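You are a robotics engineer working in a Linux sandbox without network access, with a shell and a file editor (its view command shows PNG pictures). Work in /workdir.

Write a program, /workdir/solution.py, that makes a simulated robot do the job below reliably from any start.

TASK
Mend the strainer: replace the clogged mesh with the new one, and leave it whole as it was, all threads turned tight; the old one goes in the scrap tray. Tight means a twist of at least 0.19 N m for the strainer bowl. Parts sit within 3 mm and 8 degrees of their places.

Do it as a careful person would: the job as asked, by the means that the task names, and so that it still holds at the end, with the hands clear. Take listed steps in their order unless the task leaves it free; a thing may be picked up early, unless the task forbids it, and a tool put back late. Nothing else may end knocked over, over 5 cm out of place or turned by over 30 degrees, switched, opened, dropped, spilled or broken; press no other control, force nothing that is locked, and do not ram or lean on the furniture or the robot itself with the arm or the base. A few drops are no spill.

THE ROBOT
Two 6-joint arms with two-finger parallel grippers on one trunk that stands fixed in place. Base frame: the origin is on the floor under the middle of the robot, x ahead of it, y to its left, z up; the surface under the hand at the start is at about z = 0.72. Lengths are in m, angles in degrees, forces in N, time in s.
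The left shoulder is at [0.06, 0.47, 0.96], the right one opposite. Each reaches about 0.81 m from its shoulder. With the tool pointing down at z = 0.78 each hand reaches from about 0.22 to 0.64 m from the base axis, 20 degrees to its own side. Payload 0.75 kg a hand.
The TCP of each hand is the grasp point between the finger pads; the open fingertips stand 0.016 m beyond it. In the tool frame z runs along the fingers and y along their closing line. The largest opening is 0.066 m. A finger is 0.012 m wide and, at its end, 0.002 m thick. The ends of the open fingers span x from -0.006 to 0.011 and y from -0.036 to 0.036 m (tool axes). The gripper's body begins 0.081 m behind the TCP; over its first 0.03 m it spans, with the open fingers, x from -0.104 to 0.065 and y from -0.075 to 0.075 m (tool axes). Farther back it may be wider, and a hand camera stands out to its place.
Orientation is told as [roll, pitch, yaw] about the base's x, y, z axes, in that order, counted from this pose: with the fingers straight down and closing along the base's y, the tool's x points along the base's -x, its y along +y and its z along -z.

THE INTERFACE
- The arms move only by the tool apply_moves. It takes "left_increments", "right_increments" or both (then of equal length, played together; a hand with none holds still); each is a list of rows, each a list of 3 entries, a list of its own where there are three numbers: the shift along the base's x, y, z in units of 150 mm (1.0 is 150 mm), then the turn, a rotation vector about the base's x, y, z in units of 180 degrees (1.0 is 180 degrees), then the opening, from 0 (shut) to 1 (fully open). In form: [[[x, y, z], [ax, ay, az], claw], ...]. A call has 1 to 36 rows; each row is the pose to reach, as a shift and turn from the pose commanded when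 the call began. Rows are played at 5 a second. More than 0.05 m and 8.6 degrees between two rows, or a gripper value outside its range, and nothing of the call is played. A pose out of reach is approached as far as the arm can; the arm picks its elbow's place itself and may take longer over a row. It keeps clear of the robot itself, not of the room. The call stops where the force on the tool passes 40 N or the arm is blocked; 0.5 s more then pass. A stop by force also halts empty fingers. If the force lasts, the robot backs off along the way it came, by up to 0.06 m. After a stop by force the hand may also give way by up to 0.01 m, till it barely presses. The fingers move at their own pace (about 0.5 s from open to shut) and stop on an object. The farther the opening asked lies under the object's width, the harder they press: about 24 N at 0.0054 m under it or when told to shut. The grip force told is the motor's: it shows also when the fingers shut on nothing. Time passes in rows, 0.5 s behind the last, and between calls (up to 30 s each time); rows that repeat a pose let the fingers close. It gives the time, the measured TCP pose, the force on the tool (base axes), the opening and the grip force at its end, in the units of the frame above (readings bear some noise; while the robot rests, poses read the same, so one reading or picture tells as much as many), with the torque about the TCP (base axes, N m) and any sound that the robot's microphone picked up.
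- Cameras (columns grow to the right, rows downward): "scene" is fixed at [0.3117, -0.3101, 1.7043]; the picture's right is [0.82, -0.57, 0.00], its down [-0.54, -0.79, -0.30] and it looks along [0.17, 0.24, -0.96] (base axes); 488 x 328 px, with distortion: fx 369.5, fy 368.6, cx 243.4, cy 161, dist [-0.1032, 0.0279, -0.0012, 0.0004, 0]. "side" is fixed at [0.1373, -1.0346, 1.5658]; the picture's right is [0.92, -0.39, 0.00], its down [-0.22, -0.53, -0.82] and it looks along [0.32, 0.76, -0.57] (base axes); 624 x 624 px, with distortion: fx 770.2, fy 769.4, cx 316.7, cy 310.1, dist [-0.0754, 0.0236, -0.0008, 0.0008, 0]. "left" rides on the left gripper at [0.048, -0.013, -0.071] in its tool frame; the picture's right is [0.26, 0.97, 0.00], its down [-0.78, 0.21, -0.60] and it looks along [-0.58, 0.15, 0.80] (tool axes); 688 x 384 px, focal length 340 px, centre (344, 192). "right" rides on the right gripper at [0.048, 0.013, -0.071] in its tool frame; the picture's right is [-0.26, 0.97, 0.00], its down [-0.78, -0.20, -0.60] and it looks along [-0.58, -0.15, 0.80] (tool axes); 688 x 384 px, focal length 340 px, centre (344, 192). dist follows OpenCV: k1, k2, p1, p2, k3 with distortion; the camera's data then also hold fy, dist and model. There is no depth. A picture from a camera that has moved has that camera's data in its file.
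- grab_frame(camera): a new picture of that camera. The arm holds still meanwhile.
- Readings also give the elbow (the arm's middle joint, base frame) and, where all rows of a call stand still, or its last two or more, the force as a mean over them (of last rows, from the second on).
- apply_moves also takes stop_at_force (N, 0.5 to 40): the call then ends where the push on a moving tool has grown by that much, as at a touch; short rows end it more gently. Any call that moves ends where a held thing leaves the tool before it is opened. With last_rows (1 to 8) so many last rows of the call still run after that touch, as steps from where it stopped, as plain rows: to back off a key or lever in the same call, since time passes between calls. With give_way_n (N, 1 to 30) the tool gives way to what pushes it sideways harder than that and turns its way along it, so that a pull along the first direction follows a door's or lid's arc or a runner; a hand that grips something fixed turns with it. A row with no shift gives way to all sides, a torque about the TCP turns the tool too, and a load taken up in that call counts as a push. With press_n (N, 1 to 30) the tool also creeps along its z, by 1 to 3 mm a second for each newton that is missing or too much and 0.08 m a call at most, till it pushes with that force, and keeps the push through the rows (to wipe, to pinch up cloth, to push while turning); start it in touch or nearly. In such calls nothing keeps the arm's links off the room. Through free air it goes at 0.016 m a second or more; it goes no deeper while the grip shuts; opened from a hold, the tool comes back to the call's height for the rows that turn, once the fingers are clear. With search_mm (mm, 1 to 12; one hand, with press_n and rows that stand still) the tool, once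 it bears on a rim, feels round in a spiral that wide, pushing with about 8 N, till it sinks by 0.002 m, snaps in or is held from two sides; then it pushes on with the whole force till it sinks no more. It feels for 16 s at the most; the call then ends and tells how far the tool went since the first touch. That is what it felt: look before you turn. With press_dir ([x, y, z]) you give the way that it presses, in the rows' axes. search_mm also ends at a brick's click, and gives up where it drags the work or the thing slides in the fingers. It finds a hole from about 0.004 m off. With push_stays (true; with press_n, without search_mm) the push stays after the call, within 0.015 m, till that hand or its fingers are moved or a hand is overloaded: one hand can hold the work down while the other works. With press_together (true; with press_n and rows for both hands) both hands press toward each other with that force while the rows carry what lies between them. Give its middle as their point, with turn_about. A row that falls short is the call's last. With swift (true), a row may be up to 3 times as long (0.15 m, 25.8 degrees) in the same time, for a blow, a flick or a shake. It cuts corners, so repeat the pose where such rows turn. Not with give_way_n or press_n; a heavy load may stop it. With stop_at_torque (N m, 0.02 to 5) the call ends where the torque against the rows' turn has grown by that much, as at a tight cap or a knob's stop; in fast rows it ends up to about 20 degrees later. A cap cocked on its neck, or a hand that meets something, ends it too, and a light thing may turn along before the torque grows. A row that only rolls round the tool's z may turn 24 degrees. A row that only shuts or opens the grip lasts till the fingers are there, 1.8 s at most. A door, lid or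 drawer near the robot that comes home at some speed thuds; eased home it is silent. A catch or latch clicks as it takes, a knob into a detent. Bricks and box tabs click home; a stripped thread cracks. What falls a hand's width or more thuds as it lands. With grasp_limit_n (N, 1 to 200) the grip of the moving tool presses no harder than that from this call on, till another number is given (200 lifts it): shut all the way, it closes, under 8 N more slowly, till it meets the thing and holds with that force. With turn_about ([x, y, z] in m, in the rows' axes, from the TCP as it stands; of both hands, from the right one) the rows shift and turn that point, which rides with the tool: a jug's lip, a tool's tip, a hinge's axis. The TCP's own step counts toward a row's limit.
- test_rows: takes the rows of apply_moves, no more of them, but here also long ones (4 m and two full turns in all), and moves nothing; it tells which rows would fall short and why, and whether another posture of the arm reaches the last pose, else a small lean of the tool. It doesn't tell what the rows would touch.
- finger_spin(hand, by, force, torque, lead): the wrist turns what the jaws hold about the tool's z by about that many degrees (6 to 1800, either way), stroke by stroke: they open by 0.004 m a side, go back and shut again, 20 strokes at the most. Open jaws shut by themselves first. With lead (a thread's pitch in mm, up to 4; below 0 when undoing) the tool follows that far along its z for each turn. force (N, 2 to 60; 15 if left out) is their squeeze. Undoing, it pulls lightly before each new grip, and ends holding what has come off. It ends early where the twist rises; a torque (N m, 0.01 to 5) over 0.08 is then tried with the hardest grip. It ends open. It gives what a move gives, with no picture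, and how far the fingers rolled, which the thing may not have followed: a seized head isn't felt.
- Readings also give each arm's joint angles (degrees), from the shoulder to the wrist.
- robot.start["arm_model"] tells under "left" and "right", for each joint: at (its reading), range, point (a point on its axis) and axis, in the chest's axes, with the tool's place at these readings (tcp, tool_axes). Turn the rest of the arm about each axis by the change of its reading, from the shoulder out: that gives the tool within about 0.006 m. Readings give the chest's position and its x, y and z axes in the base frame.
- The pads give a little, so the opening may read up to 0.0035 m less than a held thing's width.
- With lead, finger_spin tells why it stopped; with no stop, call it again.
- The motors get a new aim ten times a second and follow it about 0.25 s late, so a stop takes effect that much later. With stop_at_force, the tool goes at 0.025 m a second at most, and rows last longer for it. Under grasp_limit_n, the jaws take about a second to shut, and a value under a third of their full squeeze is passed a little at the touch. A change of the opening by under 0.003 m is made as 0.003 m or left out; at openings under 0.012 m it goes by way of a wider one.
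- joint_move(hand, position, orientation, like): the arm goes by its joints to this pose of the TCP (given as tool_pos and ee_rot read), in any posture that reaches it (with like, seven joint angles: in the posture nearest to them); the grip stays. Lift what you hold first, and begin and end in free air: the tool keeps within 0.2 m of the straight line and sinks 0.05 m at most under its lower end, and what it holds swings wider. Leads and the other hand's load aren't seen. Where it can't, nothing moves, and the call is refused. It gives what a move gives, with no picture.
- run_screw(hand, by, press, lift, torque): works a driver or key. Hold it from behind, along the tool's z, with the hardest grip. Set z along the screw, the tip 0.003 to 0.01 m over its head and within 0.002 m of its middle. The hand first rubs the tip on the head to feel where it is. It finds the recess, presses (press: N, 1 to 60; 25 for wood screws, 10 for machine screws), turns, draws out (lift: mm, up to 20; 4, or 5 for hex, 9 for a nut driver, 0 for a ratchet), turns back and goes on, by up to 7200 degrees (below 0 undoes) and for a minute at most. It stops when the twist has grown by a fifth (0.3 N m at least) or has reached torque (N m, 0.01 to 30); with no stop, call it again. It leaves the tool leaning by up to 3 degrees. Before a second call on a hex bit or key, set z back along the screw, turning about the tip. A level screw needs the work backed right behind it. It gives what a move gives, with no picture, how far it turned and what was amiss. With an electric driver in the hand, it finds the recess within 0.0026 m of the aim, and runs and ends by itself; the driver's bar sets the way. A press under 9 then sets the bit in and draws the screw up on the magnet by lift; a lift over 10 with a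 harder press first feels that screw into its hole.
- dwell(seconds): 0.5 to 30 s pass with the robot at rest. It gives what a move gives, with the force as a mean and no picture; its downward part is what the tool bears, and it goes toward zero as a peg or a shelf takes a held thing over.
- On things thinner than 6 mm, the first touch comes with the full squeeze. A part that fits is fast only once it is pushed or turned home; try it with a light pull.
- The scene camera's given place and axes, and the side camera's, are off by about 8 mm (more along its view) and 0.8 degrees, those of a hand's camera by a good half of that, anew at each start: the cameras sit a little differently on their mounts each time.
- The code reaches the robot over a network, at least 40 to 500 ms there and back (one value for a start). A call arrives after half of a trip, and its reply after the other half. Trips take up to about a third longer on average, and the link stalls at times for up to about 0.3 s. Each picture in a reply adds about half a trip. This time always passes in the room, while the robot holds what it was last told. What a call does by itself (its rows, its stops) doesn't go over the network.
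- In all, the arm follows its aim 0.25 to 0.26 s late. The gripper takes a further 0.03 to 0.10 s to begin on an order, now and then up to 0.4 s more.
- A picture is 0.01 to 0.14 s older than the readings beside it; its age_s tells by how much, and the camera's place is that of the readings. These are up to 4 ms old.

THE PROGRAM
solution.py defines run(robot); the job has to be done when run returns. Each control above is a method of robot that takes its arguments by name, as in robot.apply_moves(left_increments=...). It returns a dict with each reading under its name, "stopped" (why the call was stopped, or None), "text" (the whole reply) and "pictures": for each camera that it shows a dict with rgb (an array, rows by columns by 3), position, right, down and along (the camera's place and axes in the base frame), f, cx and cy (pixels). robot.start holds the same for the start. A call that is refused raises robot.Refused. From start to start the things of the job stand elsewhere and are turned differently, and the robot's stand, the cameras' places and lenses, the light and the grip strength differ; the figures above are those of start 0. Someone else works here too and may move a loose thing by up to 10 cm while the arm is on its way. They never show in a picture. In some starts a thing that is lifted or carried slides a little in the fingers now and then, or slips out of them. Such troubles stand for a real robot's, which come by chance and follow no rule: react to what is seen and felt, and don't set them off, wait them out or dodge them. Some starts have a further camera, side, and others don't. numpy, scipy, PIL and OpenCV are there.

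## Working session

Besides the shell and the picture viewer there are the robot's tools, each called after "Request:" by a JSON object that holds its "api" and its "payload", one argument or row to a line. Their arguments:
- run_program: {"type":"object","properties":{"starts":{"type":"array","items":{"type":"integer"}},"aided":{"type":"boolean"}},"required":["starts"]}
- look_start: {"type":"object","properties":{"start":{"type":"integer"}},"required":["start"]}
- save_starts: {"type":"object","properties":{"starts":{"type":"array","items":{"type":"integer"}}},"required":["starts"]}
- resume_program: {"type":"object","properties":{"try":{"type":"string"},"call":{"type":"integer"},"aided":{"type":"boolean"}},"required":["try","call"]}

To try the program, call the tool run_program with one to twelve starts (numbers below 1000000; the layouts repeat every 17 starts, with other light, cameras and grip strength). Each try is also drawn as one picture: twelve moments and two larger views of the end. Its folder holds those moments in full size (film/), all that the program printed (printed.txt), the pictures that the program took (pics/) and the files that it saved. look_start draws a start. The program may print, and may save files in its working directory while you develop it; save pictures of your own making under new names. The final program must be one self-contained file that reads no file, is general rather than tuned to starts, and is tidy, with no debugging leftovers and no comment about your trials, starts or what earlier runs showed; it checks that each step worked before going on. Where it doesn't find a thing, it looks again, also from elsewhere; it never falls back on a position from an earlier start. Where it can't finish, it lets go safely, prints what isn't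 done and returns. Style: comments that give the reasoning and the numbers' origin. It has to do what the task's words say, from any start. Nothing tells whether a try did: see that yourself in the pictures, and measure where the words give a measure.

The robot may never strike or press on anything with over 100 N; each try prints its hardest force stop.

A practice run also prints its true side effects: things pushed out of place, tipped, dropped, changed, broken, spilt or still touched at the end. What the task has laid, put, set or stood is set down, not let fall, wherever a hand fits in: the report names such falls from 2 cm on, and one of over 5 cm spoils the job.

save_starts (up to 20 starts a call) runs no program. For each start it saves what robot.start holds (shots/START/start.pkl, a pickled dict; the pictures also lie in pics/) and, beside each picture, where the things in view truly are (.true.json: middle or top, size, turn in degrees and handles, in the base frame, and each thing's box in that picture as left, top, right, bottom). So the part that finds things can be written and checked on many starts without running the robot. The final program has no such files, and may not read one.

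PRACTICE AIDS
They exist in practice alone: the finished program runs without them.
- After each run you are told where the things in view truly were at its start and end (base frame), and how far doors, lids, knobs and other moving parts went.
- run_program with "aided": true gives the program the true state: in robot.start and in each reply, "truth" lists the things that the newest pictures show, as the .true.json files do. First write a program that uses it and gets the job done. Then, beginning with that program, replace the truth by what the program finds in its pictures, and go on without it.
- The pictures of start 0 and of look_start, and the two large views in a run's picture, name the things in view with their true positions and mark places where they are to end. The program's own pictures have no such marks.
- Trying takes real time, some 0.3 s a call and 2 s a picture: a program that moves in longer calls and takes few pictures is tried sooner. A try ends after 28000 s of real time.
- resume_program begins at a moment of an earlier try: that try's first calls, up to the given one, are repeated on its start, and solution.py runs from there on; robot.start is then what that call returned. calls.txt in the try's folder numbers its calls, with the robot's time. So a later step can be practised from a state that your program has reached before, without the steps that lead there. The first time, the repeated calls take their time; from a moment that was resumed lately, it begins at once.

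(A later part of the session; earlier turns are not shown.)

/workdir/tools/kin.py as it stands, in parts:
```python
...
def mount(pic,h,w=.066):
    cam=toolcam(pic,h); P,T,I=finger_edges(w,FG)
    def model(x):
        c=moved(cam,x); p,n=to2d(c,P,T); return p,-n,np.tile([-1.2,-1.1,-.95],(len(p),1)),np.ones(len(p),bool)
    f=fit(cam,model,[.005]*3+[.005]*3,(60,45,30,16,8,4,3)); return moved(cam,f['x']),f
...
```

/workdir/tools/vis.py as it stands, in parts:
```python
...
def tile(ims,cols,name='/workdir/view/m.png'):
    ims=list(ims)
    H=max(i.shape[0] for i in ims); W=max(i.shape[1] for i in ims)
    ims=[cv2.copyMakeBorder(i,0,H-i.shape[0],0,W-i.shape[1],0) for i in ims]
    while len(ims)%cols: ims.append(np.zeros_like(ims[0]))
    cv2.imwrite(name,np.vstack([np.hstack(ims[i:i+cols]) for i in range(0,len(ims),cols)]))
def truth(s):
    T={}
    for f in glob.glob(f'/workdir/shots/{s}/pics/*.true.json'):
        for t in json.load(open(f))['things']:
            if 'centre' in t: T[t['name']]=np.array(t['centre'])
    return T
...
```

```bash
mkdir -p /workdir/src; cd /workdir/src; cat > a_geom.py <<'E'
import cv2
import numpy as np
from scipy.spatial.transform import Rotation

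UP = np.array([0.0, 0.0, 1.0])


class Trouble(Exception):
    """A step did not work and cannot be made good."""


# ---------------------------------------------------------------- poses (4 x 4 matrices)

def frame(position=(0, 0, 0), axes=np.eye(3)):
    pose = np.eye(4)
    pose[:3, :3], pose[:3, 3] = axes, position
    return pose


def rotation(vector):
    return cv2.Rodrigues(np.asarray(vector, float))[0]


def rotvec(axes):
    return Rotation.from_matrix(axes).as_rotvec()


def twist(step):
    """The pose that six numbers stand for: a shift and a rotation vector."""
    return frame(step[:3], rotation(step[3:6]))


def nudged(pose, step):
    """The pose shifted, and turned about its own origin, along the outer axes."""
    return frame(pose[:3, 3] + step[:3], rotation(step[3:6]) @ pose[:3, :3])


def shifted(pose, shift):
    return frame(pose[:3, 3] + shift, pose[:3, :3])


def gap(start, end):
    """The step with which nudged() leads from start to end."""
    return np.r_[end[:3, 3] - start[:3, 3], rotvec(end[:3, :3] @ start[:3, :3].T)]


def apply(pose, points):
    return np.asarray(points, float) @ pose[:3, :3].T + pose[:3, 3]


def unit(vectors):
    return vectors / (np.linalg.norm(vectors, axis=-1, keepdims=True) + 1e-12)


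def angle_between(a, b):
    return np.degrees(np.arccos(np.clip(unit(a) @ unit(b), -1, 1)))


def slopes(function, x, step=1e-5):
    """Jacobian by forward differences."""
    base = function(x)
    return np.stack([(function(x + step * e) - base) / step for e in np.eye(len(x))], -1)


def tool_axes(heading, lean=0.0, roll=0.0):
    """Fingers down, then rolled, then leaning forward by `lean` toward `heading` (degrees)."""
    turn = Rotation.from_euler("zyz", [roll, -lean, heading], degrees=True).as_matrix()
    return turn @ np.diag([-1.0, 1.0, -1.0])


E
cat > b_cam.py <<'E'
# ---------------------------------------------------------------- pictures

class View:
    """A picture with its camera's pose (columns: right, down, along)."""

    def __init__(self, picture, pose=None):
        self.picture = picture
        self.image = picture["rgb"].astype(np.float32)
        self.focal = np.array([picture["f"], picture.get("fy", picture["f"])], float)
        self.centre = np.array([picture["cx"], picture["cy"]], float)
        self.distortion = np.array(picture.get("dist", np.zeros(5)), float)
        self.pose = self.given_pose(picture) if pose is None else pose

    @staticmethod
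    def given_pose(picture):
        axes = np.array([picture["right"], picture["down"], picture["along"]], float).T
        return frame(picture["position"], Rotation.from_matrix(axes).as_matrix())

    def project(self, points, pose=None):
        """Pixels of the points; those behind the camera or far aside land outside the picture."""
        pose = self.pose if pose is None else pose
        local = (np.asarray(points, float) - pose[:3, 3]) @ pose[:3, :3]
        flat = local[..., :2] / np.maximum(local[..., 2:], 1e-3)
        if self.distortion.any():
            k1, k2, p1, p2, k3 = self.distortion
            x, y = flat[..., 0], flat[..., 1]
            r2 = np.minimum(x * x + y * y, 1.2)
            gain = 1 + r2 * (k1 + r2 * (k2 + r2 * k3))
            flat = np.stack([x * gain + 2 * p1 * x * y + p2 * (r2 + 2 * x * x),
                             y * gain + 2 * p2 * x * y + p1 * (r2 + 2 * y * y)], -1)
        return flat * self.focal + self.centre

    def ray(self, pixels):
        flat = (np.asarray(pixels, float) - self.centre) / self.focal
        if self.distortion.any():
            flat = cv2.undistortPoints(flat.reshape(-1, 1, 2), np.eye(3), self.distortion).reshape(flat.shape)
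        return unit(np.concatenate([flat, np.ones(flat.shape[:-1] + (1,))], -1) @ self.pose[:3, :3].T)

    def on_level(self, pixels, z):
        ray, eye = self.ray(pixels), self.pose[:3, 3]
        return eye + ray * (z - eye[2]) / ray[..., 2:]

    def contains(self, pixels, margin=4):
        height, width = self.image.shape[:2]
        return ((pixels > margin) & (pixels < [width - 1 - margin, height - 1 - margin])).all(-1)

    def outline(self, points, tangents, pose=None):
        """Pixels and outward normals of an outline that runs counter-clockwise as it is seen."""
        pixels = self.project(points, pose)
        along = unit(self.project(points + 1e-4 * tangents, pose) - pixels)
        return pixels, along[:, ::-1] * [-1, 1]


def sample(image, pixels):
    grid = pixels.reshape(len(pixels), -1, 2).astype(np.float32)
    values = cv2.remap(image, grid[..., 0], grid[..., 1], cv2.INTER_LINEAR, borderMode=cv2.BORDER_REPLICATE)
    return values.reshape(pixels.shape[:-1] + image.shape[2:])


def find_edges(view, pixels, normals, steps, reach):
    """Search along each normal for an edge; returns its offset (px) and a quality from 0 to 1.

    An edge is known by its step, log(inside) - log(outside) per colour channel, since that
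    ratio does not change with exposure or colour cast.
    """
    span = np.arange(-int(reach) - 4, int(reach) + 5)
    across = np.array([-1.5, 0, 1.5])[:, None] * (normals[:, ::-1] * [1, -1])[:, None, None]
    line = pixels[:, None] + span[:, None] * normals[:, None]
    profile = sample(view.image, line[:, :, None] + across).mean(2)
    log = np.log(profile + 10)
    seen = (log[:, 1:-7] + log[:, 2:-6] + log[:, 3:-5] - log[:, 5:-3] - log[:, 6:-2] - log[:, 7:-1]) / 3
    hue = unit(steps)
    along = np.einsum("ntc,nc->nt", seen, hue)
    aside = np.linalg.norm(seen - along[..., None] * hue[:, None], axis=2)
    share = np.clip(along / np.linalg.norm(steps, axis=1, keepdims=True), 1e-6, None)
    score = np.minimum(share, share ** -1.5) * np.exp(-0.5 * (aside / (0.08 + 0.15 * np.abs(along))) ** 2)
    score *= view.contains(line[:, 4:-4], 3)
    best = (score * np.exp(-0.5 * (span[4:-4] / (reach + 1)) ** 2)).argmax(1)
    rows, near = np.arange(len(pixels))[:, None], np.arange(-2, 3)
    quality = score[rows[:, 0], best]
    # The fraction of a pixel comes from the centroid of the steepest part of the slope.
    slope = np.clip(-np.einsum("ntc,nc->nt", np.gradient(profile, axis=1), hue), 0, None)
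    peak = best + 4 + near[slope[rows, best[:, None] + 4 + near].argmax(1)]
    mass = slope[rows, peak[:, None] + near]
    mass = np.clip(mass - 0.35 * mass[:, 2:3], 0, None) + 1e-9
    return span[peak] + mass @ near / mass.sum(1), quality


class EdgeFit:
    """Fits the parameters x of a model to a picture's edges, under a Gaussian prior about 0.

    model(x) gives pixels, outward normals, colour steps and which of them can be seen. The
    search narrows through `reaches` (px). Each edge point counts as good to one pixel.
    """

    def __init__(self, view, model, prior, reaches, start=None):
        prior = np.asarray(prior, float)
        stiffness = np.diag(prior ** -2) if prior.ndim == 1 else np.linalg.inv(prior)
        x = np.zeros(len(prior)) if start is None else np.array(start, float)
        self.x, self.covariance, self.hits, self.share = x, np.linalg.inv(stiffness), 0, 0.0
        for reach in reaches:
            pixels, normals, steps, visible = model(x)
            used = np.flatnonzero(visible & view.contains(pixels))
            if len(used) < 8:
                self.hits, self.share = 0, 0.0
                return
            normals = normals[used]
            offset, quality = find_edges(view, pixels[used], normals, steps[used], reach)
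            jacobian = slopes(lambda y: (model(y)[0][used] * normals).sum(1), x)
            trust = np.clip((quality - 0.15) / 0.35, 0, 1)
            change = np.zeros(len(x))
            for scale in np.maximum(reach / np.array([1, 2, 3, 5, 8, 8]), 0.7):
                weight = trust / (1 + ((jacobian @ change - offset) / scale) ** 2) ** 2
                information = jacobian.T @ (jacobian * weight[:, None]) + stiffness
                change = np.linalg.solve(information, jacobian.T @ (weight * offset) - stiffness @ x)
            x = x + change
            self.x, self.covariance = x, np.linalg.inv(information)
            self.hits, self.share = int((weight > 0.25).sum()), float((weight > 0.25).mean())
            self.found, self.weight, self.used = pixels[used] + normals * offset[:, None], weight, used


E
cat > c_kit.py <<'E'
# ---------------------------------------------------------------- the kit
# The kit frame has its origin under the strainer's axis, z as in the base frame and the
# board's long side along y. Sizes (m) were measured on the kit and in pictures of it.

BOARD_Z, PLATE_Z = 0.732, 0.744
BOARD = (0.04, 0.0, 0.15, 0.37)                 # middle x, y; half sizes x, y
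PLATE = (0.0, 0.0, 0.0596, 0.0848)
LABEL = (-0.0501, 0.0, 0.00684, 0.0554)

WOOD_TO_TABLE, WOOD_TO_SHADE = (0.58, 0.39, 0.27), (0.82, 0.72, 0.67)
PLATE_TO_WOOD, LABEL_TO_PLATE = (-0.52, -0.33, -0.08), (0.72, 0.62, 0.53)
FINGER_TO_REST = (-1.2, -1.1, -0.95)


def rectangle(shape, eye, counts):
    """Points along a level rectangle, their tangents, and whether their side faces the eye."""
    x, y, half_x, half_y = shape
    corners = np.array([[-1, -1], [1, -1], [1, 1], [-1, 1], [-1, -1]]) * [half_x, half_y] + [x, y]
    points, tangents, facing = [], [], []
    for i in range(4):
        side, count = corners[i + 1] - corners[i], counts[i % 2]
        points += list(corners[i] + np.outer((np.arange(count) + 0.5) / count, side))
        tangents += [np.r_[unit(side), 0]] * count
        facing += [(eye[:2] - corners[i]) @ [side[1], -side[0]] > 0] * count
    return np.array(points), np.array(tangents), np.array(facing)


def kit_edges(eye):
    """The straight edges of the board, the stand's plate and its label, as seen from the eye."""
    board, board_along, board_facing = rectangle(BOARD, eye, (40, 100))
    plate, plate_along, plate_facing = rectangle(PLATE, eye, (30, 42))
    label, label_along, _ = rectangle(LABEL, eye, (4, 28))
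    # Where a side of the plate shows, it is that side's foot that meets the wood.
    heights = np.r_[np.full(len(board), BOARD_Z), np.where(plate_facing, BOARD_Z, PLATE_Z),
                    np.full(len(label), PLATE_Z + 0.0003)]
    steps = np.vstack([np.where(board_facing[:, None], WOOD_TO_SHADE, WOOD_TO_TABLE),
                       np.tile(PLATE_TO_WOOD, (len(plate), 1)), np.tile(LABEL_TO_PLATE, (len(label), 1))])
    return (np.c_[np.vstack([board, plate, label]), heights],
            np.vstack([board_along, plate_along, label_along]), steps)


def finger_corners(opening, side):
    """The corners of a finger's outline as the hand camera sees it, in the tool frame."""
    corners = np.array([[-0.01734, 0.00431, -0.0293], [-0.00141, 0, 0.0157], [0.00831, 0, 0.0157],
                        [0.00831, 0.00235, 0.0157], [0.01662, 0.01885, -0.0243]])
    return (corners + [0, opening / 2, 0]) * [1, side, 1]


def finger_edges(opening):
    points, tangents = [], []
    for side in (1, -1):
        corners = finger_corners(opening, side)
        for first, count, margin in ((0, 30, 0.03), (1, 12, 0.12), (3, 30, 0.03)):
            edge = corners[first + 1] - corners[first]
            points += list(corners[first] + np.outer(np.linspace(margin, 1 - margin, count), edge))
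            tangents += [-side * edge] * count
    return np.array(points), np.array(tangents)


E
cat > d_arm.py <<'E'
# ---------------------------------------------------------------- an arm

JOINTS = [0, 1, 3, 4, 5, 6]      # the readings' third joint is a dummy
FULL_OPENING = 0.066
WRIST_REACH = 0.599              # shoulder to wrist: 0.606 m stretched, less a margin for the elbow
# A joint rests behind its command by its friction. The lag (degrees; waist, shoulder, elbow,
# three of the wrist) was measured moving either way, and so was the lag per N m of motor torque.
LAG_RISING = np.radians([0.13, 0.82, 0.33, 0.15, 0.15, 0.15])
LAG_FALLING = np.radians([-0.13, -1.60, -0.43, -0.15, -0.15, -0.15])
LAG_PER_TORQUE = np.radians([0.9, 0.78, 0.45])
# Spread of the errors between motor readings and the true pose: six joint zeros (2 to 6 degrees
# at the hand in all), the hand on its flange, and the kit as first seen from afar.
ERROR_SPREAD = np.r_[[0.015] * 3, [0.045] * 3, [0.002] * 3, [0.006] * 3, 0.012, 0.012, 0.004, 0.005, 0.005, 0.02]


class Arm:
    """One arm, steered in the kit frame by the true pose that its own camera tells."""

    def __init__(self, robot, name, kit):
        self.robot, self.name, self.side = robot, name, 1 if name == "left" else -1
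        start, model = robot.start, robot.start["arm_model"][name]
        chest = frame(start["chest position"], np.array(start["chest axes"]).T)
        self.zero = np.radians(model["at"])[JOINTS]
        self.joint_axes = unit(np.array(model["axis"])[JOINTS] @ chest[:3, :3].T)
        self.joint_points = apply(chest, np.array(model["point"])[JOINTS])
        self.zero_pose = chest @ frame(model["tcp"], Rotation.from_matrix(np.array(model["tool_axes"]).T).as_matrix())
        self.into_kit = np.linalg.inv(kit)
        self.shoulder = apply(self.into_kit, self.joint_points[1])
        self.errors, self.covariance = np.zeros(18), np.diag(ERROR_SPREAD ** 2)
        self.claw, self.lag, self.last_look = 1.0, np.zeros(6), None
        self.take_reading(start)
        picture = start["pictures"][name]
        self.given_mount = np.linalg.inv(self.read_pose(start)) @ View.given_pose(picture)
        self.mount = self.given_mount

    # ---- kinematics

    def chain(self, angles):
        """The tool's pose in the base frame, and the joints' axes and points, at these angles."""
        axes, points, moved = np.empty((6, 3)), np.empty((6, 3)), np.eye(4)
        for i in range(6):
            axes[i], points[i] = moved[:3, :3] @ self.joint_axes[i], apply(moved, self.joint_points[i])
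            turn = rotation(axes[i] * (angles[i] - self.zero[i]))
            moved = frame(points[i] - turn @ points[i], turn) @ moved
        return moved @ self.zero_pose, axes, points

    def solve(self, pose, angles, damping=1e-3):
        """The joint angles for a base-frame pose, searched from the given ones."""
        for _ in range(40):
            now, axes, points = self.chain(angles)
            jacobian = np.c_[np.cross(axes, now[:3, 3] - points), axes].T
            step = np.linalg.solve(jacobian.T @ jacobian + damping ** 2 * np.eye(6), jacobian.T @ gap(now, pose))
            angles = angles + step * min(1, 0.2 / (np.abs(step).max() + 1e-12))
            if np.abs(step).max() < 1e-4:
                break
        return angles

    def true_pose(self, angles, errors=None):
        errors = self.errors if errors is None else errors
        return twist(errors[12:]) @ self.into_kit @ self.chain(angles + errors[:6])[0] @ twist(errors[6:12])

    def angles_for(self, pose, angles):
        outer = np.linalg.inv(twist(self.errors[12:]) @ self.into_kit)
        flange = outer @ pose @ np.linalg.inv(twist(self.errors[6:12]))
        return self.solve(flange, angles + self.errors[:6]) - self.errors[:6]

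    @property
    def pose(self):
        return self.true_pose(self.angles)

    def heading(self, point):
        away = np.asarray(point)[:2] - self.shoulder[:2]
        return np.degrees(np.arctan2(away[1], away[0]))

    def stretch(self, pose):
        """How far from the shoulder the wrist must be for this pose of the tool."""
        outer = twist(self.errors[12:]) @ self.into_kit
        wrist = apply(np.linalg.inv(self.zero_pose), self.joint_points[4])
        return np.linalg.norm(apply(pose @ np.linalg.inv(twist(self.errors[6:12])), wrist)
                              - apply(outer, self.joint_points[1]))

    # ---- readings

    def read_pose(self, reply):
        axes = Rotation.from_euler("xyz", reply[self.name + "_ee_rot"], degrees=True).as_matrix()
        return frame(reply[self.name + "_tool_pos"], axes @ tool_axes(0))

    def take_reading(self, reply, command=None):
        """Note a reply. `command` holds the joint angles last commanded, where they are known."""
        self.reply = reply
        rounded = np.radians(reply[self.name + "_joint angles"])[JOINTS]
        self.angles = self.solve(self.read_pose(reply), rounded, damping=0.02)
        self.opening = reply[self.name + "_gripper_width"]
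        self.force = np.array(reply.get(self.name + "_mean force", reply[self.name + "_contact_force"]))
        # The force is reckoned from the first three motors, so it tells how far each lags.
        _, axes, points = self.chain(self.angles)
        self.torques = -np.cross(axes[:3], points[4] - points[:3]) @ self.force
        felt = np.r_[LAG_PER_TORQUE * self.torques, 0, 0, 0]
        if command is None:
            self.lag = felt
        else:
            self.lag = 0.7 * (command - self.angles) + 0.3 * felt
            self.lag[3:] = np.clip(command[3:] - self.angles[3:], 1.5 * LAG_FALLING[3:], 1.5 * LAG_RISING[3:])
        return reply

    # ---- moving

    def play(self, rows, command=None, **options):
        reply = self.robot.apply_moves(**{self.name + "_increments": rows}, **options)
        return self.take_reading(reply, None if reply["stopped"] or options else command)

    def row(self, step):
        return [list(step[:3] / 0.15), list(step[3:] / np.pi), self.claw]

    def follow(self, poses, hold=2, **options):
        """Go through these true poses, one a row, each joint led by its lag."""
        for first in range(0, len(poses), 32):
            angles, lag = self.angles, self.lag
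            origin, rows = self.chain(angles + lag)[0], []
            for pose in poses[first:first + 32]:
                goal = self.angles_for(pose, angles)
                # A joint that need hardly move (under 0.04 degrees) is left where it sticks.
                pull = np.clip(np.abs(goal - angles) / np.radians(0.04) - 0.5, 0, 1)
                lag = lag + pull * (np.where(goal > angles, LAG_RISING, LAG_FALLING) - lag)
                angles = goal
                rows.append(self.row(gap(origin, self.chain(angles + lag)[0])))
            reply = self.play(rows + rows[-1:] * hold, angles + lag, **options)
            if reply["stopped"]:
                break
        return reply

    def line(self, start, end, pace):
        step = gap(start, end)
        count = int(max(np.linalg.norm(step[:3]) / pace, np.degrees(np.linalg.norm(step[3:])) / 5)) + 1
        return [nudged(start, step * k / count) for k in range(1, count + 1)]

    def move(self, *poses, pace=0.02, **options):
        path = [self.pose]
        for pose in poses:
            path += self.line(path[-1], pose, pace)
        return self.follow(path[1:], **options)

    def set_claw(self, claw, **options):
        self.claw = float(np.clip(claw, 0, 1))
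        return self.play([self.row(np.zeros(6))] * 3, self.angles + self.lag, **options)

    # ---- seeing

    def picture(self):
        return self.robot.grab_frame(camera=self.name)["pictures"][self.name]

    def find_mount(self, picture):
        """The camera's true place on the hand (up to 15 mm off), from the open fingers' outline."""
        view = View(picture, self.given_mount)
        points, tangents = finger_edges(self.opening)
        steps, visible = np.tile(FINGER_TO_REST, (len(points), 1)), np.ones(len(points), bool)
        fit = EdgeFit(view, lambda x: (*view.outline(points, tangents, nudged(view.pose, x)), steps, visible),
                      [0.005] * 6, (60, 45, 30, 16, 8, 4, 3))
        self.mount = nudged(view.pose, fit.x)
        return fit.share > 0.6

    def look(self, picture=None):
        """Take a picture, and correct the arm's errors by the kit's edges in it."""
        picture = self.picture() if picture is None else picture
        self.angles = self.solve(View.given_pose(picture) @ np.linalg.inv(self.given_mount), self.angles, 0.02)
        view = View(picture, self.pose @ self.mount)
        if self.last_look is not None:
            # What the error model leaves (about 1 mm, 0.15 degrees) changes with the posture.
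            moved = min(1.0, 0.1 + np.abs(self.angles - self.last_look).max() / 0.25)
            self.covariance[6:12, 6:12] += moved * np.diag([0.001] * 3 + [0.0025] * 3) ** 2
        effect = slopes(lambda e: gap(view.pose, self.true_pose(self.angles, e) @ self.mount), self.errors)
        prior = effect @ self.covariance @ effect.T
        points, tangents, steps = kit_edges(view.pose[:3, 3])
        visible = np.ones(len(points), bool)
        doubt = view.focal[0] * np.sqrt(np.trace(prior[3:, 3:]))
        reaches = [r for r in (45, 30, 16) if r < 3 * doubt] + [8, 4, 3]
        fit = EdgeFit(view, lambda x: (*view.outline(points, tangents, nudged(view.pose, x)), steps, visible),
                      prior, reaches)
        view.fit = fit
        if fit.hits >= 40:
            gain = self.covariance @ effect.T @ np.linalg.inv(prior)
            self.errors = self.errors + gain @ fit.x
            self.covariance = self.covariance - gain @ (prior - fit.covariance) @ gain.T
            self.last_look = self.angles
            view.pose = self.pose @ self.mount
        return view


E
cat > /workdir/tools/devlog.py <<'E'
import pickle, numpy as np, time
np.set_printoptions(precision=2,suppress=True,linewidth=200)
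class Logged:
    def __init__(s,robot): s.r=robot; s.start=robot.start; s.Refused=robot.Refused; s.log=[]; s.n=0; s.truth={}; s.note(robot.start)
    def note(s,r):
        for t in r.get('truth',[]) or []:
            if 'centre' in t: s.truth[t['name']]=t
    def __getattr__(s,k):
        f=getattr(s.r,k)
        def g(**kw):
            r=f(**kw); s.n+=1; s.note(r); s.log.append((k,kw,r)); return r
        return g
    def tr(s,*names):
        return {n:(s.truth[n]['centre'],s.truth[n]['yaw'],s.truth[n]['tilt']) for n in names}
E
cat > /workdir/tools/exp.py <<'E'
import sys,glob
sys.path.insert(0,'/workdir/tools')
from devlog import *
for f in sorted(glob.glob('/workdir/src/[a-y]_*.py')): exec(compile(open(f).read(),f,'exec'))
VIEWS=[]
def setup(robot,S=None):
    rb=Logged(robot)
    if S is None: S=np.array(rb.truth['strainer stand']['centre'])*[1,1,0]
    A={h:Arm(rb,h,frame(S)) for h in('left','right')}
    for h,a in A.items():
        print(h,a.find_mount(rb.start['pictures'][h]),a.mount[:3,3]*1000); look(a,rb.start['pictures'][h])
    return rb,A['left'],A['right']
def look(a,pic=None,tag=''):
    p0=a.pose; v=a.look(pic); g=gap(p0,a.pose)
    print(f'  look#{len(VIEWS)} call {a.robot.n}',tag,a.name,'hits',v.fit.hits,'change',g*([1e3]*3+[57.3]*3),'sd',np.sqrt(np.diag(v.fit.covariance))[:3]*1e3)
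    VIEWS.append(dict(picture=v.picture,pose=v.pose,tool=a.pose,tag=tag,opening=a.opening,truth=dict(a.robot.truth),mount=a.mount)); return v
def go(a,*P,**kw):
    r=a.move(*P,**kw); print(f'go {a.robot.n}',a.name,P[-1][:3,3]*1e3,'miss',gap(P[-1],a.pose)*([1e3]*3+[57.3]*3),'F',a.force,'tau',a.torques,'w',a.opening,r['stopped']); return r
def extra(r):
    return [l for l in r['text'].split('\n') if not l.startswith(('left_','right_','chest','time_s'))]
def state(a,r,tag=''):
    print(f'{tag} {a.robot.n} t',r['time_s'],'pos',a.pose[:3,3]*1e3,'z',a.pose[:3,2]*57.3,'roll %.0f'%np.degrees(a.angles[5]),'F',a.force,'M',r[a.name+'_moment'],'w',a.opening,r[a.name+'_gripper_force'],extra(r))
def save(): pickle.dump(VIEWS,open('views.pkl','wb'))
E
cat > /workdir/solution.py <<'E'
import sys; sys.path.insert(0,'/workdir/tools')
from exp import *
def run(robot):
  try:
    rb,L,R=setup(robot)
    go(L,shifted(L.pose,[0,.15,.03]))
    ax=tool_axes(R.heading([0,0]))
    go(R,frame([-.03,-.03,.96],ax)); look(R)
    go(R,frame([0,0,.92],ax)); look(R)
    go(R,frame([0,0,.90],ax)); look(R)
    for i in range(2): go(R,frame([0,0,.90],ax))
    go(R,frame([0,0,.855],ax),pace=.01); look(R)
    for i in range(2): go(R,frame([0,0,.855],ax))
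    r=R.set_claw(0); state(R,r,'grip'); look(R)
    for i in range(6):
        r=R.take_reading(rb.finger_spin(hand='right',by=-360,lead=-3,force=30,torque=1.0)); state(R,r,'spin'); look(R); print(rb.tr('strainer bowl','strainer stand'))
        if R.opening<.053: break
  finally: save()
E
```

```text
(no output)
```

Request:
{"api": "run_program", "payload": {
  "starts": [3],
  "aided": true
}}

```text
start 3: the program ran to its end; ended at 390 s after 27 calls; force stops 0; side effects: none; picture: runs/007_start3/film.png
truly, at the start (base frame, m): new mesh middle [0.495, 0.131, 0.765], turned -26.0 degrees; mesh plug middle [0.413, -0.13, 0.852], turned -90.0 degrees; strainer bowl middle [0.413, -0.13, 0.831], turned -90.0 degrees; clogged mesh middle [0.413, -0.13, 0.815], turned -90.0 degrees; scrap tray top [0.483, -0.38, 0.736], turned -90.0 degrees; strainer stand middle [0.413, -0.13, 0.765], turned -90.0 degrees; scrap tray middle [0.483, -0.38, 0.744], turned -90.0 degrees; strainer kit board middle [0.453, -0.13, 0.732], turned -90.0 degrees
truly, at the end (base frame, m): new mesh middle [0.496, 0.132, 0.765], turned -26.0 degrees; mesh plug middle [0.412, -0.129, 0.852], turned -89.0 degrees; strainer bowl middle [0.412, -0.129, 0.837], turned 82.0 degrees; clogged mesh middle [0.412, -0.129, 0.815], turned -89.0 degrees; scrap tray top [0.484, -0.38, 0.736], turned -90.0 degrees; strainer stand middle [0.412, -0.129, 0.765], turned -89.0 degrees; strainer kit board middle [0.454, -0.129, 0.732], turned -90.0 degrees; scrap tray middle [0.484, -0.38, 0.744], turned -90.0 degrees; leaflet middle [0.765, -0.152, 0.853], turned -88.0 degrees; blue thermometer middle [0.548, 0.374, 0.743], turned -90.0 degrees; air vent middle [0.61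, 0.374, 0.762], turned -90.0 degrees; red thermometer middle [0.548, 0.446, 0.743], turned -90.0 degrees; square parts block middle [0.579, 0.41, 0.733], turned -90.0 degrees
 2 F [-4.47 -5.44  1.09] M [0.04, -0.03, 0.05] w 0.0475 30.5 ["right joints allow a turn about the tool's z of: [170.0, -170.0]"]
  look#6 call 15  right hits 112 change [ 0.72  0.1   0.15  0.07 -0.04 -0.06] sd [0.23 0.28 0.2 ]
spin 16 t 95.1 pos [ -1.23   2.16 855.29] z [  0.72   0.85 -57.29] roll -149 F [-2.43 -2.89 -1.25] M [0.15, -0.12, 0.0] w 0.0657 0.1 ['fingers rolled: -331.0', 'strokes: 5']
  look#7 call 17  right hits 47 change [ 2.73 -2.95  1.03 -0.17  0.93  0.03] sd [1.24 0.9  0.53]
{'strainer bowl': ([0.412, -0.129, 0.833], -120.0, 0), 'strainer stand': ([0.412, -0.129, 0.765], -89.0, 0)}
spin 18 t 166.2 pos [  1.16  -2.33 847.16] z [  0.36  -0.52 -57.3 ] roll -148 F [-3.84 -4.39 -1.88] M [0.17, -0.09, 0.01] w 0.0657 0.0 ['fingers rolled: -134.0', 'strokes: 4']
  look#8 call 19  right hits 40 change [ 0.78  1.83 -0.1   0.05  0.22 -0.04] sd [0.92 0.84 0.44]
{'strainer bowl': ([0.412, -0.129, 0.833], 12.0, 0), 'strainer stand': ([0.412, -0.129, 0.765], -89.0, 0)}
spin 20 t 201.9 pos [ -0.63  -3.06 848.92] z [ -0.    -0.45 -57.3 ] roll -146 F [1.79 1.58 0.63] M [-0.1, 0.18, -0.01] w 0.0661 0.0 ['fingers rolled: -360.0', 'strokes: 3']
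  look#9 call 21  right hits 38 change [-0.14  2.12  0.17  0.07  0.08 -0.03] sd [0.79 0.84 0.43]
{'strainer bowl': ([0.412, -0.129, 0.835], 12.0, 0), 'strainer stand': ([0.412, -0.129, 0.765], -89.0, 0)}
spin 22 t 248.1 pos [ -6.24  -3.71 851.86] z [  0.5   -0.29 -57.3 ] roll -145 F [2.2  2.11 0.68] M [-0.14, 0.17, 0.02] w 0.0661 0.1 ['fingers rolled: -360.0', 'strokes: 3']
  look#10 call 23  right hits 38 change [-0.04  1.83  0.    0.04  0.08  0.02] sd [0.89 0.89 0.49]
{'strainer bowl': ([0.412, -0.129, 0.837], 13.0, 0), 'strainer stand': ([0.412, -0.129, 0.765], -89.0, 0)}
spin 24 t 318.9 pos [  3.18  -0.81 834.47] z [  0.75  -0.83 -57.29] roll -167 F [2.8  2.95 0.68] M [-0.1, 0.16, -0.01] w 0.0657 0.1 ['fingers rolled: -292.0', 'strokes: 4']
  look#11 call 25  right hits 57 change [ 1.5   2.21 -0.16 -0.06  0.18 -0.33] sd [0.76 0.93 0.33]
{'strainer bowl': ([0.412, -0.129, 0.837], -54.0, 0), 'strainer stand': ([0.412, -0.129, 0.765], -89.0, 0)}
spin 26 t 389.5 pos [  5.28   0.26 819.07] z [  1.31  -1.24 -57.27] roll -175 F [4.01 3.8  0.34] M [-0.08, 0.14, 0.02] w 0.0657 0.0 ['fingers rolled: -137.0', 'strokes: 4']
  look#12 call 27  right hits 57 change [-1.07  1.2   0.04  0.06 -0.03  0.  ] sd [0.73 0.9  0.28]
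{'strainer bowl': ([0.412, -0.129, 0.837], 82.0, 0), 'strainer stand': ([0.412, -0.129, 0.765], -89.0, 0)}
```

```bash
cd /workdir; cat $(ls -d runs/* | tail -1)/printed.txt
```

```text
left True [ 48.66 -14.41 -77.36]
  look#0 call 0  left hits 110 change [-0.69  5.02 -0.03 -0.48  2.1   0.64] sd [0.88 1.18 0.58]
right True [ 48.81  14.17 -65.7 ]
  look#1 call 0  right hits 134 change [-2.1   0.1   0.18  3.17 -0.21  0.51] sd [1.03 1.4  0.55]
go 1 left [ -61.79  321.62 1014.27] miss [-1.63 -0.96 10.25 -0.92 -0.33 -0.32] F [ 7.14 -7.14  2.64] tau [-0.06 -1.6   1.01] w 0.0661 None
go 2 right [-30. -30. 960.] miss [ 0.08 -1.49 -2.97  0.29  0.58 -0.13] F [-6.6  -6.63 -2.16] tau [ 0.07  0.85 -1.22] w 0.0661 None
  look#2 call 3  right hits 218 change [ 2.62  1.58 -0.09 -0.23 -0.01 -0.12] sd [0.46 0.4  0.44]
go 4 right [  0.   0. 920.] miss [-1.25 -3.87 -3.24 -0.34  0.4   0.08] F [-6.42 -6.95 -0.64] tau [ 0.23  1.16 -0.87] w 0.0661 None
  look#3 call 5  right hits 154 change [ 1.13  0.23  0.43  0.02 -0.06  0.  ] sd [0.4  0.35 0.32]
go 6 right [  0.   0. 900.] miss [-1.23 -3.34 -1.17 -0.32  0.07 -0.1 ] F [1.52 1.56 2.99] tau [-0.02  1.18  1.05] w 0.0661 None
  look#4 call 7  right hits 140 change [ 0.93  0.39 -0.31 -0.08 -0.04 -0.04] sd [0.33 0.31 0.29]
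go 8 right [  0.   0. 900.] miss [-1.73 -1.61 -0.77 -0.38  0.07  0.15] F [-5.97 -6.34 -0.65] tau [ 0.14  0.88 -0.94] w 0.0661 None
go 9 right [  0.   0. 900.] miss [-1.56 -0.1  -0.75  0.33  0.18  0.13] F [-1.02 -0.23  1.87] tau [-0.27  1.05  0.46] w 0.0661 None
go 10 right [  0.   0. 855.] miss [-2.29 -1.79  0.24  0.26  0.24  0.03] F [1.63 1.88 2.87] tau [-0.1   1.18  1.09] w 0.0661 None
  look#5 call 11  right hits 127 change [ 0.85  0.03 -0.16  0.   -0.   -0.05] sd [0.26 0.27 0.23]
go 12 right [  0.   0. 855.] miss [-0.3  -1.4   0.46  0.05 -0.1  -0.02] F [-6.5  -6.98  0.29] tau [ 0.2   1.04 -1.06] w 0.0661 None
go 13 right [  0.   0. 855.] miss [-0.51 -0.9   0.56  0.05 -0.1  -0.01] F [-5.36 -5.58  0.44] tau [ 0.1   0.95 -0.8 ] w 0.0661 None
grip 14 t 19.4 pos [ -1.54  -0.38 855.23] z [ -0.13  -0.15 -57.3 ] roll 2 F [-4.47 -5.44  1.09] M [0.04, -0.03, 0.05] w 0.0475 30.5 ["right joints allow a turn about the tool's z of: [170.0, -170.0]"]
  look#6 call 15  right hits 112 change [ 0.72  0.1   0.15  0.07 -0.04 -0.06] sd [0.23 0.28 0.2 ]
spin 16 t 95.1 pos [ -1.23   2.16 855.29] z [  0.72   0.85 -57.29] roll -149 F [-2.43 -2.89 -1.25] M [0.15, -0.12, 0.0] w 0.0657 0.1 ['fingers rolled: -331.0', 'strokes: 5']
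  look#7 call 17  right hits 47 change [ 2.73 -2.95  1.03 -0.17  0.93  0.03] sd [1.24 0.9  0.53]
{'strainer bowl': ([0.412, -0.129, 0.833], -120.0, 0), 'strainer stand': ([0.412, -0.129, 0.765], -89.0, 0)}
spin 18 t 166.2 pos [  1.16  -2.33 847.16] z [  0.36  -0.52 -57.3 ] roll -148 F [-3.84 -4.39 -1.88] M [0.17, -0.09, 0.01] w 0.0657 0.0 ['fingers rolled: -134.0', 'strokes: 4']
  look#8 call 19  right hits 40 change [ 0.78  1.83 -0.1   0.05  0.22 -0.04] sd [0.92 0.84 0.44]
{'strainer bowl': ([0.412, -0.129, 0.833], 12.0, 0), 'strainer stand': ([0.412, -0.129, 0.765], -89.0, 0)}
spin 20 t 201.9 pos [ -0.63  -3.06 848.92] z [ -0.    -0.45 -57.3 ] roll -146 F [1.79 1.58 0.63] M [-0.1, 0.18, -0.01] w 0.0661 0.0 ['fingers rolled: -360.0', 'strokes: 3']
  look#9 call 21  right hits 38 change [-0.14  2.12  0.17  0.07  0.08 -0.03] sd [0.79 0.84 0.43]
{'strainer bowl': ([0.412, -0.129, 0.835], 12.0, 0), 'strainer stand': ([0.412, -0.129, 0.765], -89.0, 0)}
spin 22 t 248.1 pos [ -6.24  -3.71 851.86] z [  0.5   -0.29 -57.3 ] roll -145 F [2.2  2.11 0.68] M [-0.14, 0.17, 0.02] w 0.0661 0.1 ['fingers rolled: -360.0', 'strokes: 3']
  look#10 call 23  right hits 38 change [-0.04  1.83  0.    0.04  0.08  0.02] sd [0.89 0.89 0.49]
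{'strainer bowl': ([0.412, -0.129, 0.837], 13.0, 0), 'strainer stand': ([0.412, -0.129, 0.765], -89.0, 0)}
spin 24 t 318.9 pos [  3.18  -0.81 834.47] z [  0.75  -0.83 -57.29] roll -167 F [2.8  2.95 0.68] M [-0.1, 0.16, -0.01] w 0.0657 0.1 ['fingers rolled: -292.0', 'strokes: 4']
  look#11 call 25  right hits 57 change [ 1.5   2.21 -0.16 -0.06  0.18 -0.33] sd [0.76 0.93 0.33]
{'strainer bowl': ([0.412, -0.129, 0.837], -54.0, 0), 'strainer stand': ([0.412, -0.129, 0.765], -89.0, 0)}
spin 26 t 389.5 pos [  5.28   0.26 819.07] z [  1.31  -1.24 -57.27] roll -175 F [4.01 3.8  0.34] M [-0.08, 0.14, 0.02] w 0.0657 0.0 ['fingers rolled: -137.0', 'strokes: 4']
  look#12 call 27  right hits 57 change [-1.07  1.2   0.04  0.06 -0.03  0.  ] sd [0.73 0.9  0.28]
{'strainer bowl': ([0.412, -0.129, 0.837], 82.0, 0), 'strainer stand': ([0.412, -0.129, 0.765], -89.0, 0)}
```

```bash
cd /workdir; ls; ls runs; wc -l src/* tools/*; cat solution.py
```

```text
pics
runs
shots
solution.py
src
start0
tools
view
002_start3
005_start1
005_start2
005_start5
006_start1
006_start3
006_start8
007_start3
     70 src/a_geom.py
    121 src/b_cam.py
     59 src/c_kit.py
    188 src/d_arm.py
      0 tools/__pycache__
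     14 tools/devlog.py
     75 tools/efit.py
     23 tools/exp.py
     23 tools/fing.py
     27 tools/kin.py
     10 tools/mont.py
     10 tools/summ.py
     11 tools/tile.py
     44 tools/vis.py
    675 total
import sys; sys.path.insert(0,'/workdir/tools')
from exp import *
def run(robot):
  try:
    rb,L,R=setup(robot)
    go(L,shifted(L.pose,[0,.15,.03]))
    ax=tool_axes(R.heading([0,0]))
    go(R,frame([-.03,-.03,.96],ax)); look(R)
    go(R,frame([0,0,.92],ax)); look(R)
    go(R,frame([0,0,.90],ax)); look(R)
    for i in range(2): go(R,frame([0,0,.90],ax))
    go(R,frame([0,0,.855],ax),pace=.01); look(R)
    for i in range(2): go(R,frame([0,0,.855],ax))
    r=R.set_claw(0); state(R,r,'grip'); look(R)
    for i in range(6):
        r=R.take_reading(rb.finger_spin(hand='right',by=-360,lead=-3,force=30,torque=1.0)); state(R,r,'spin'); look(R); print(rb.tr('strainer bowl','strainer stand'))
        if R.opening<.053: break
  finally: save()wc: tools/__pycache__: Is a directory
```

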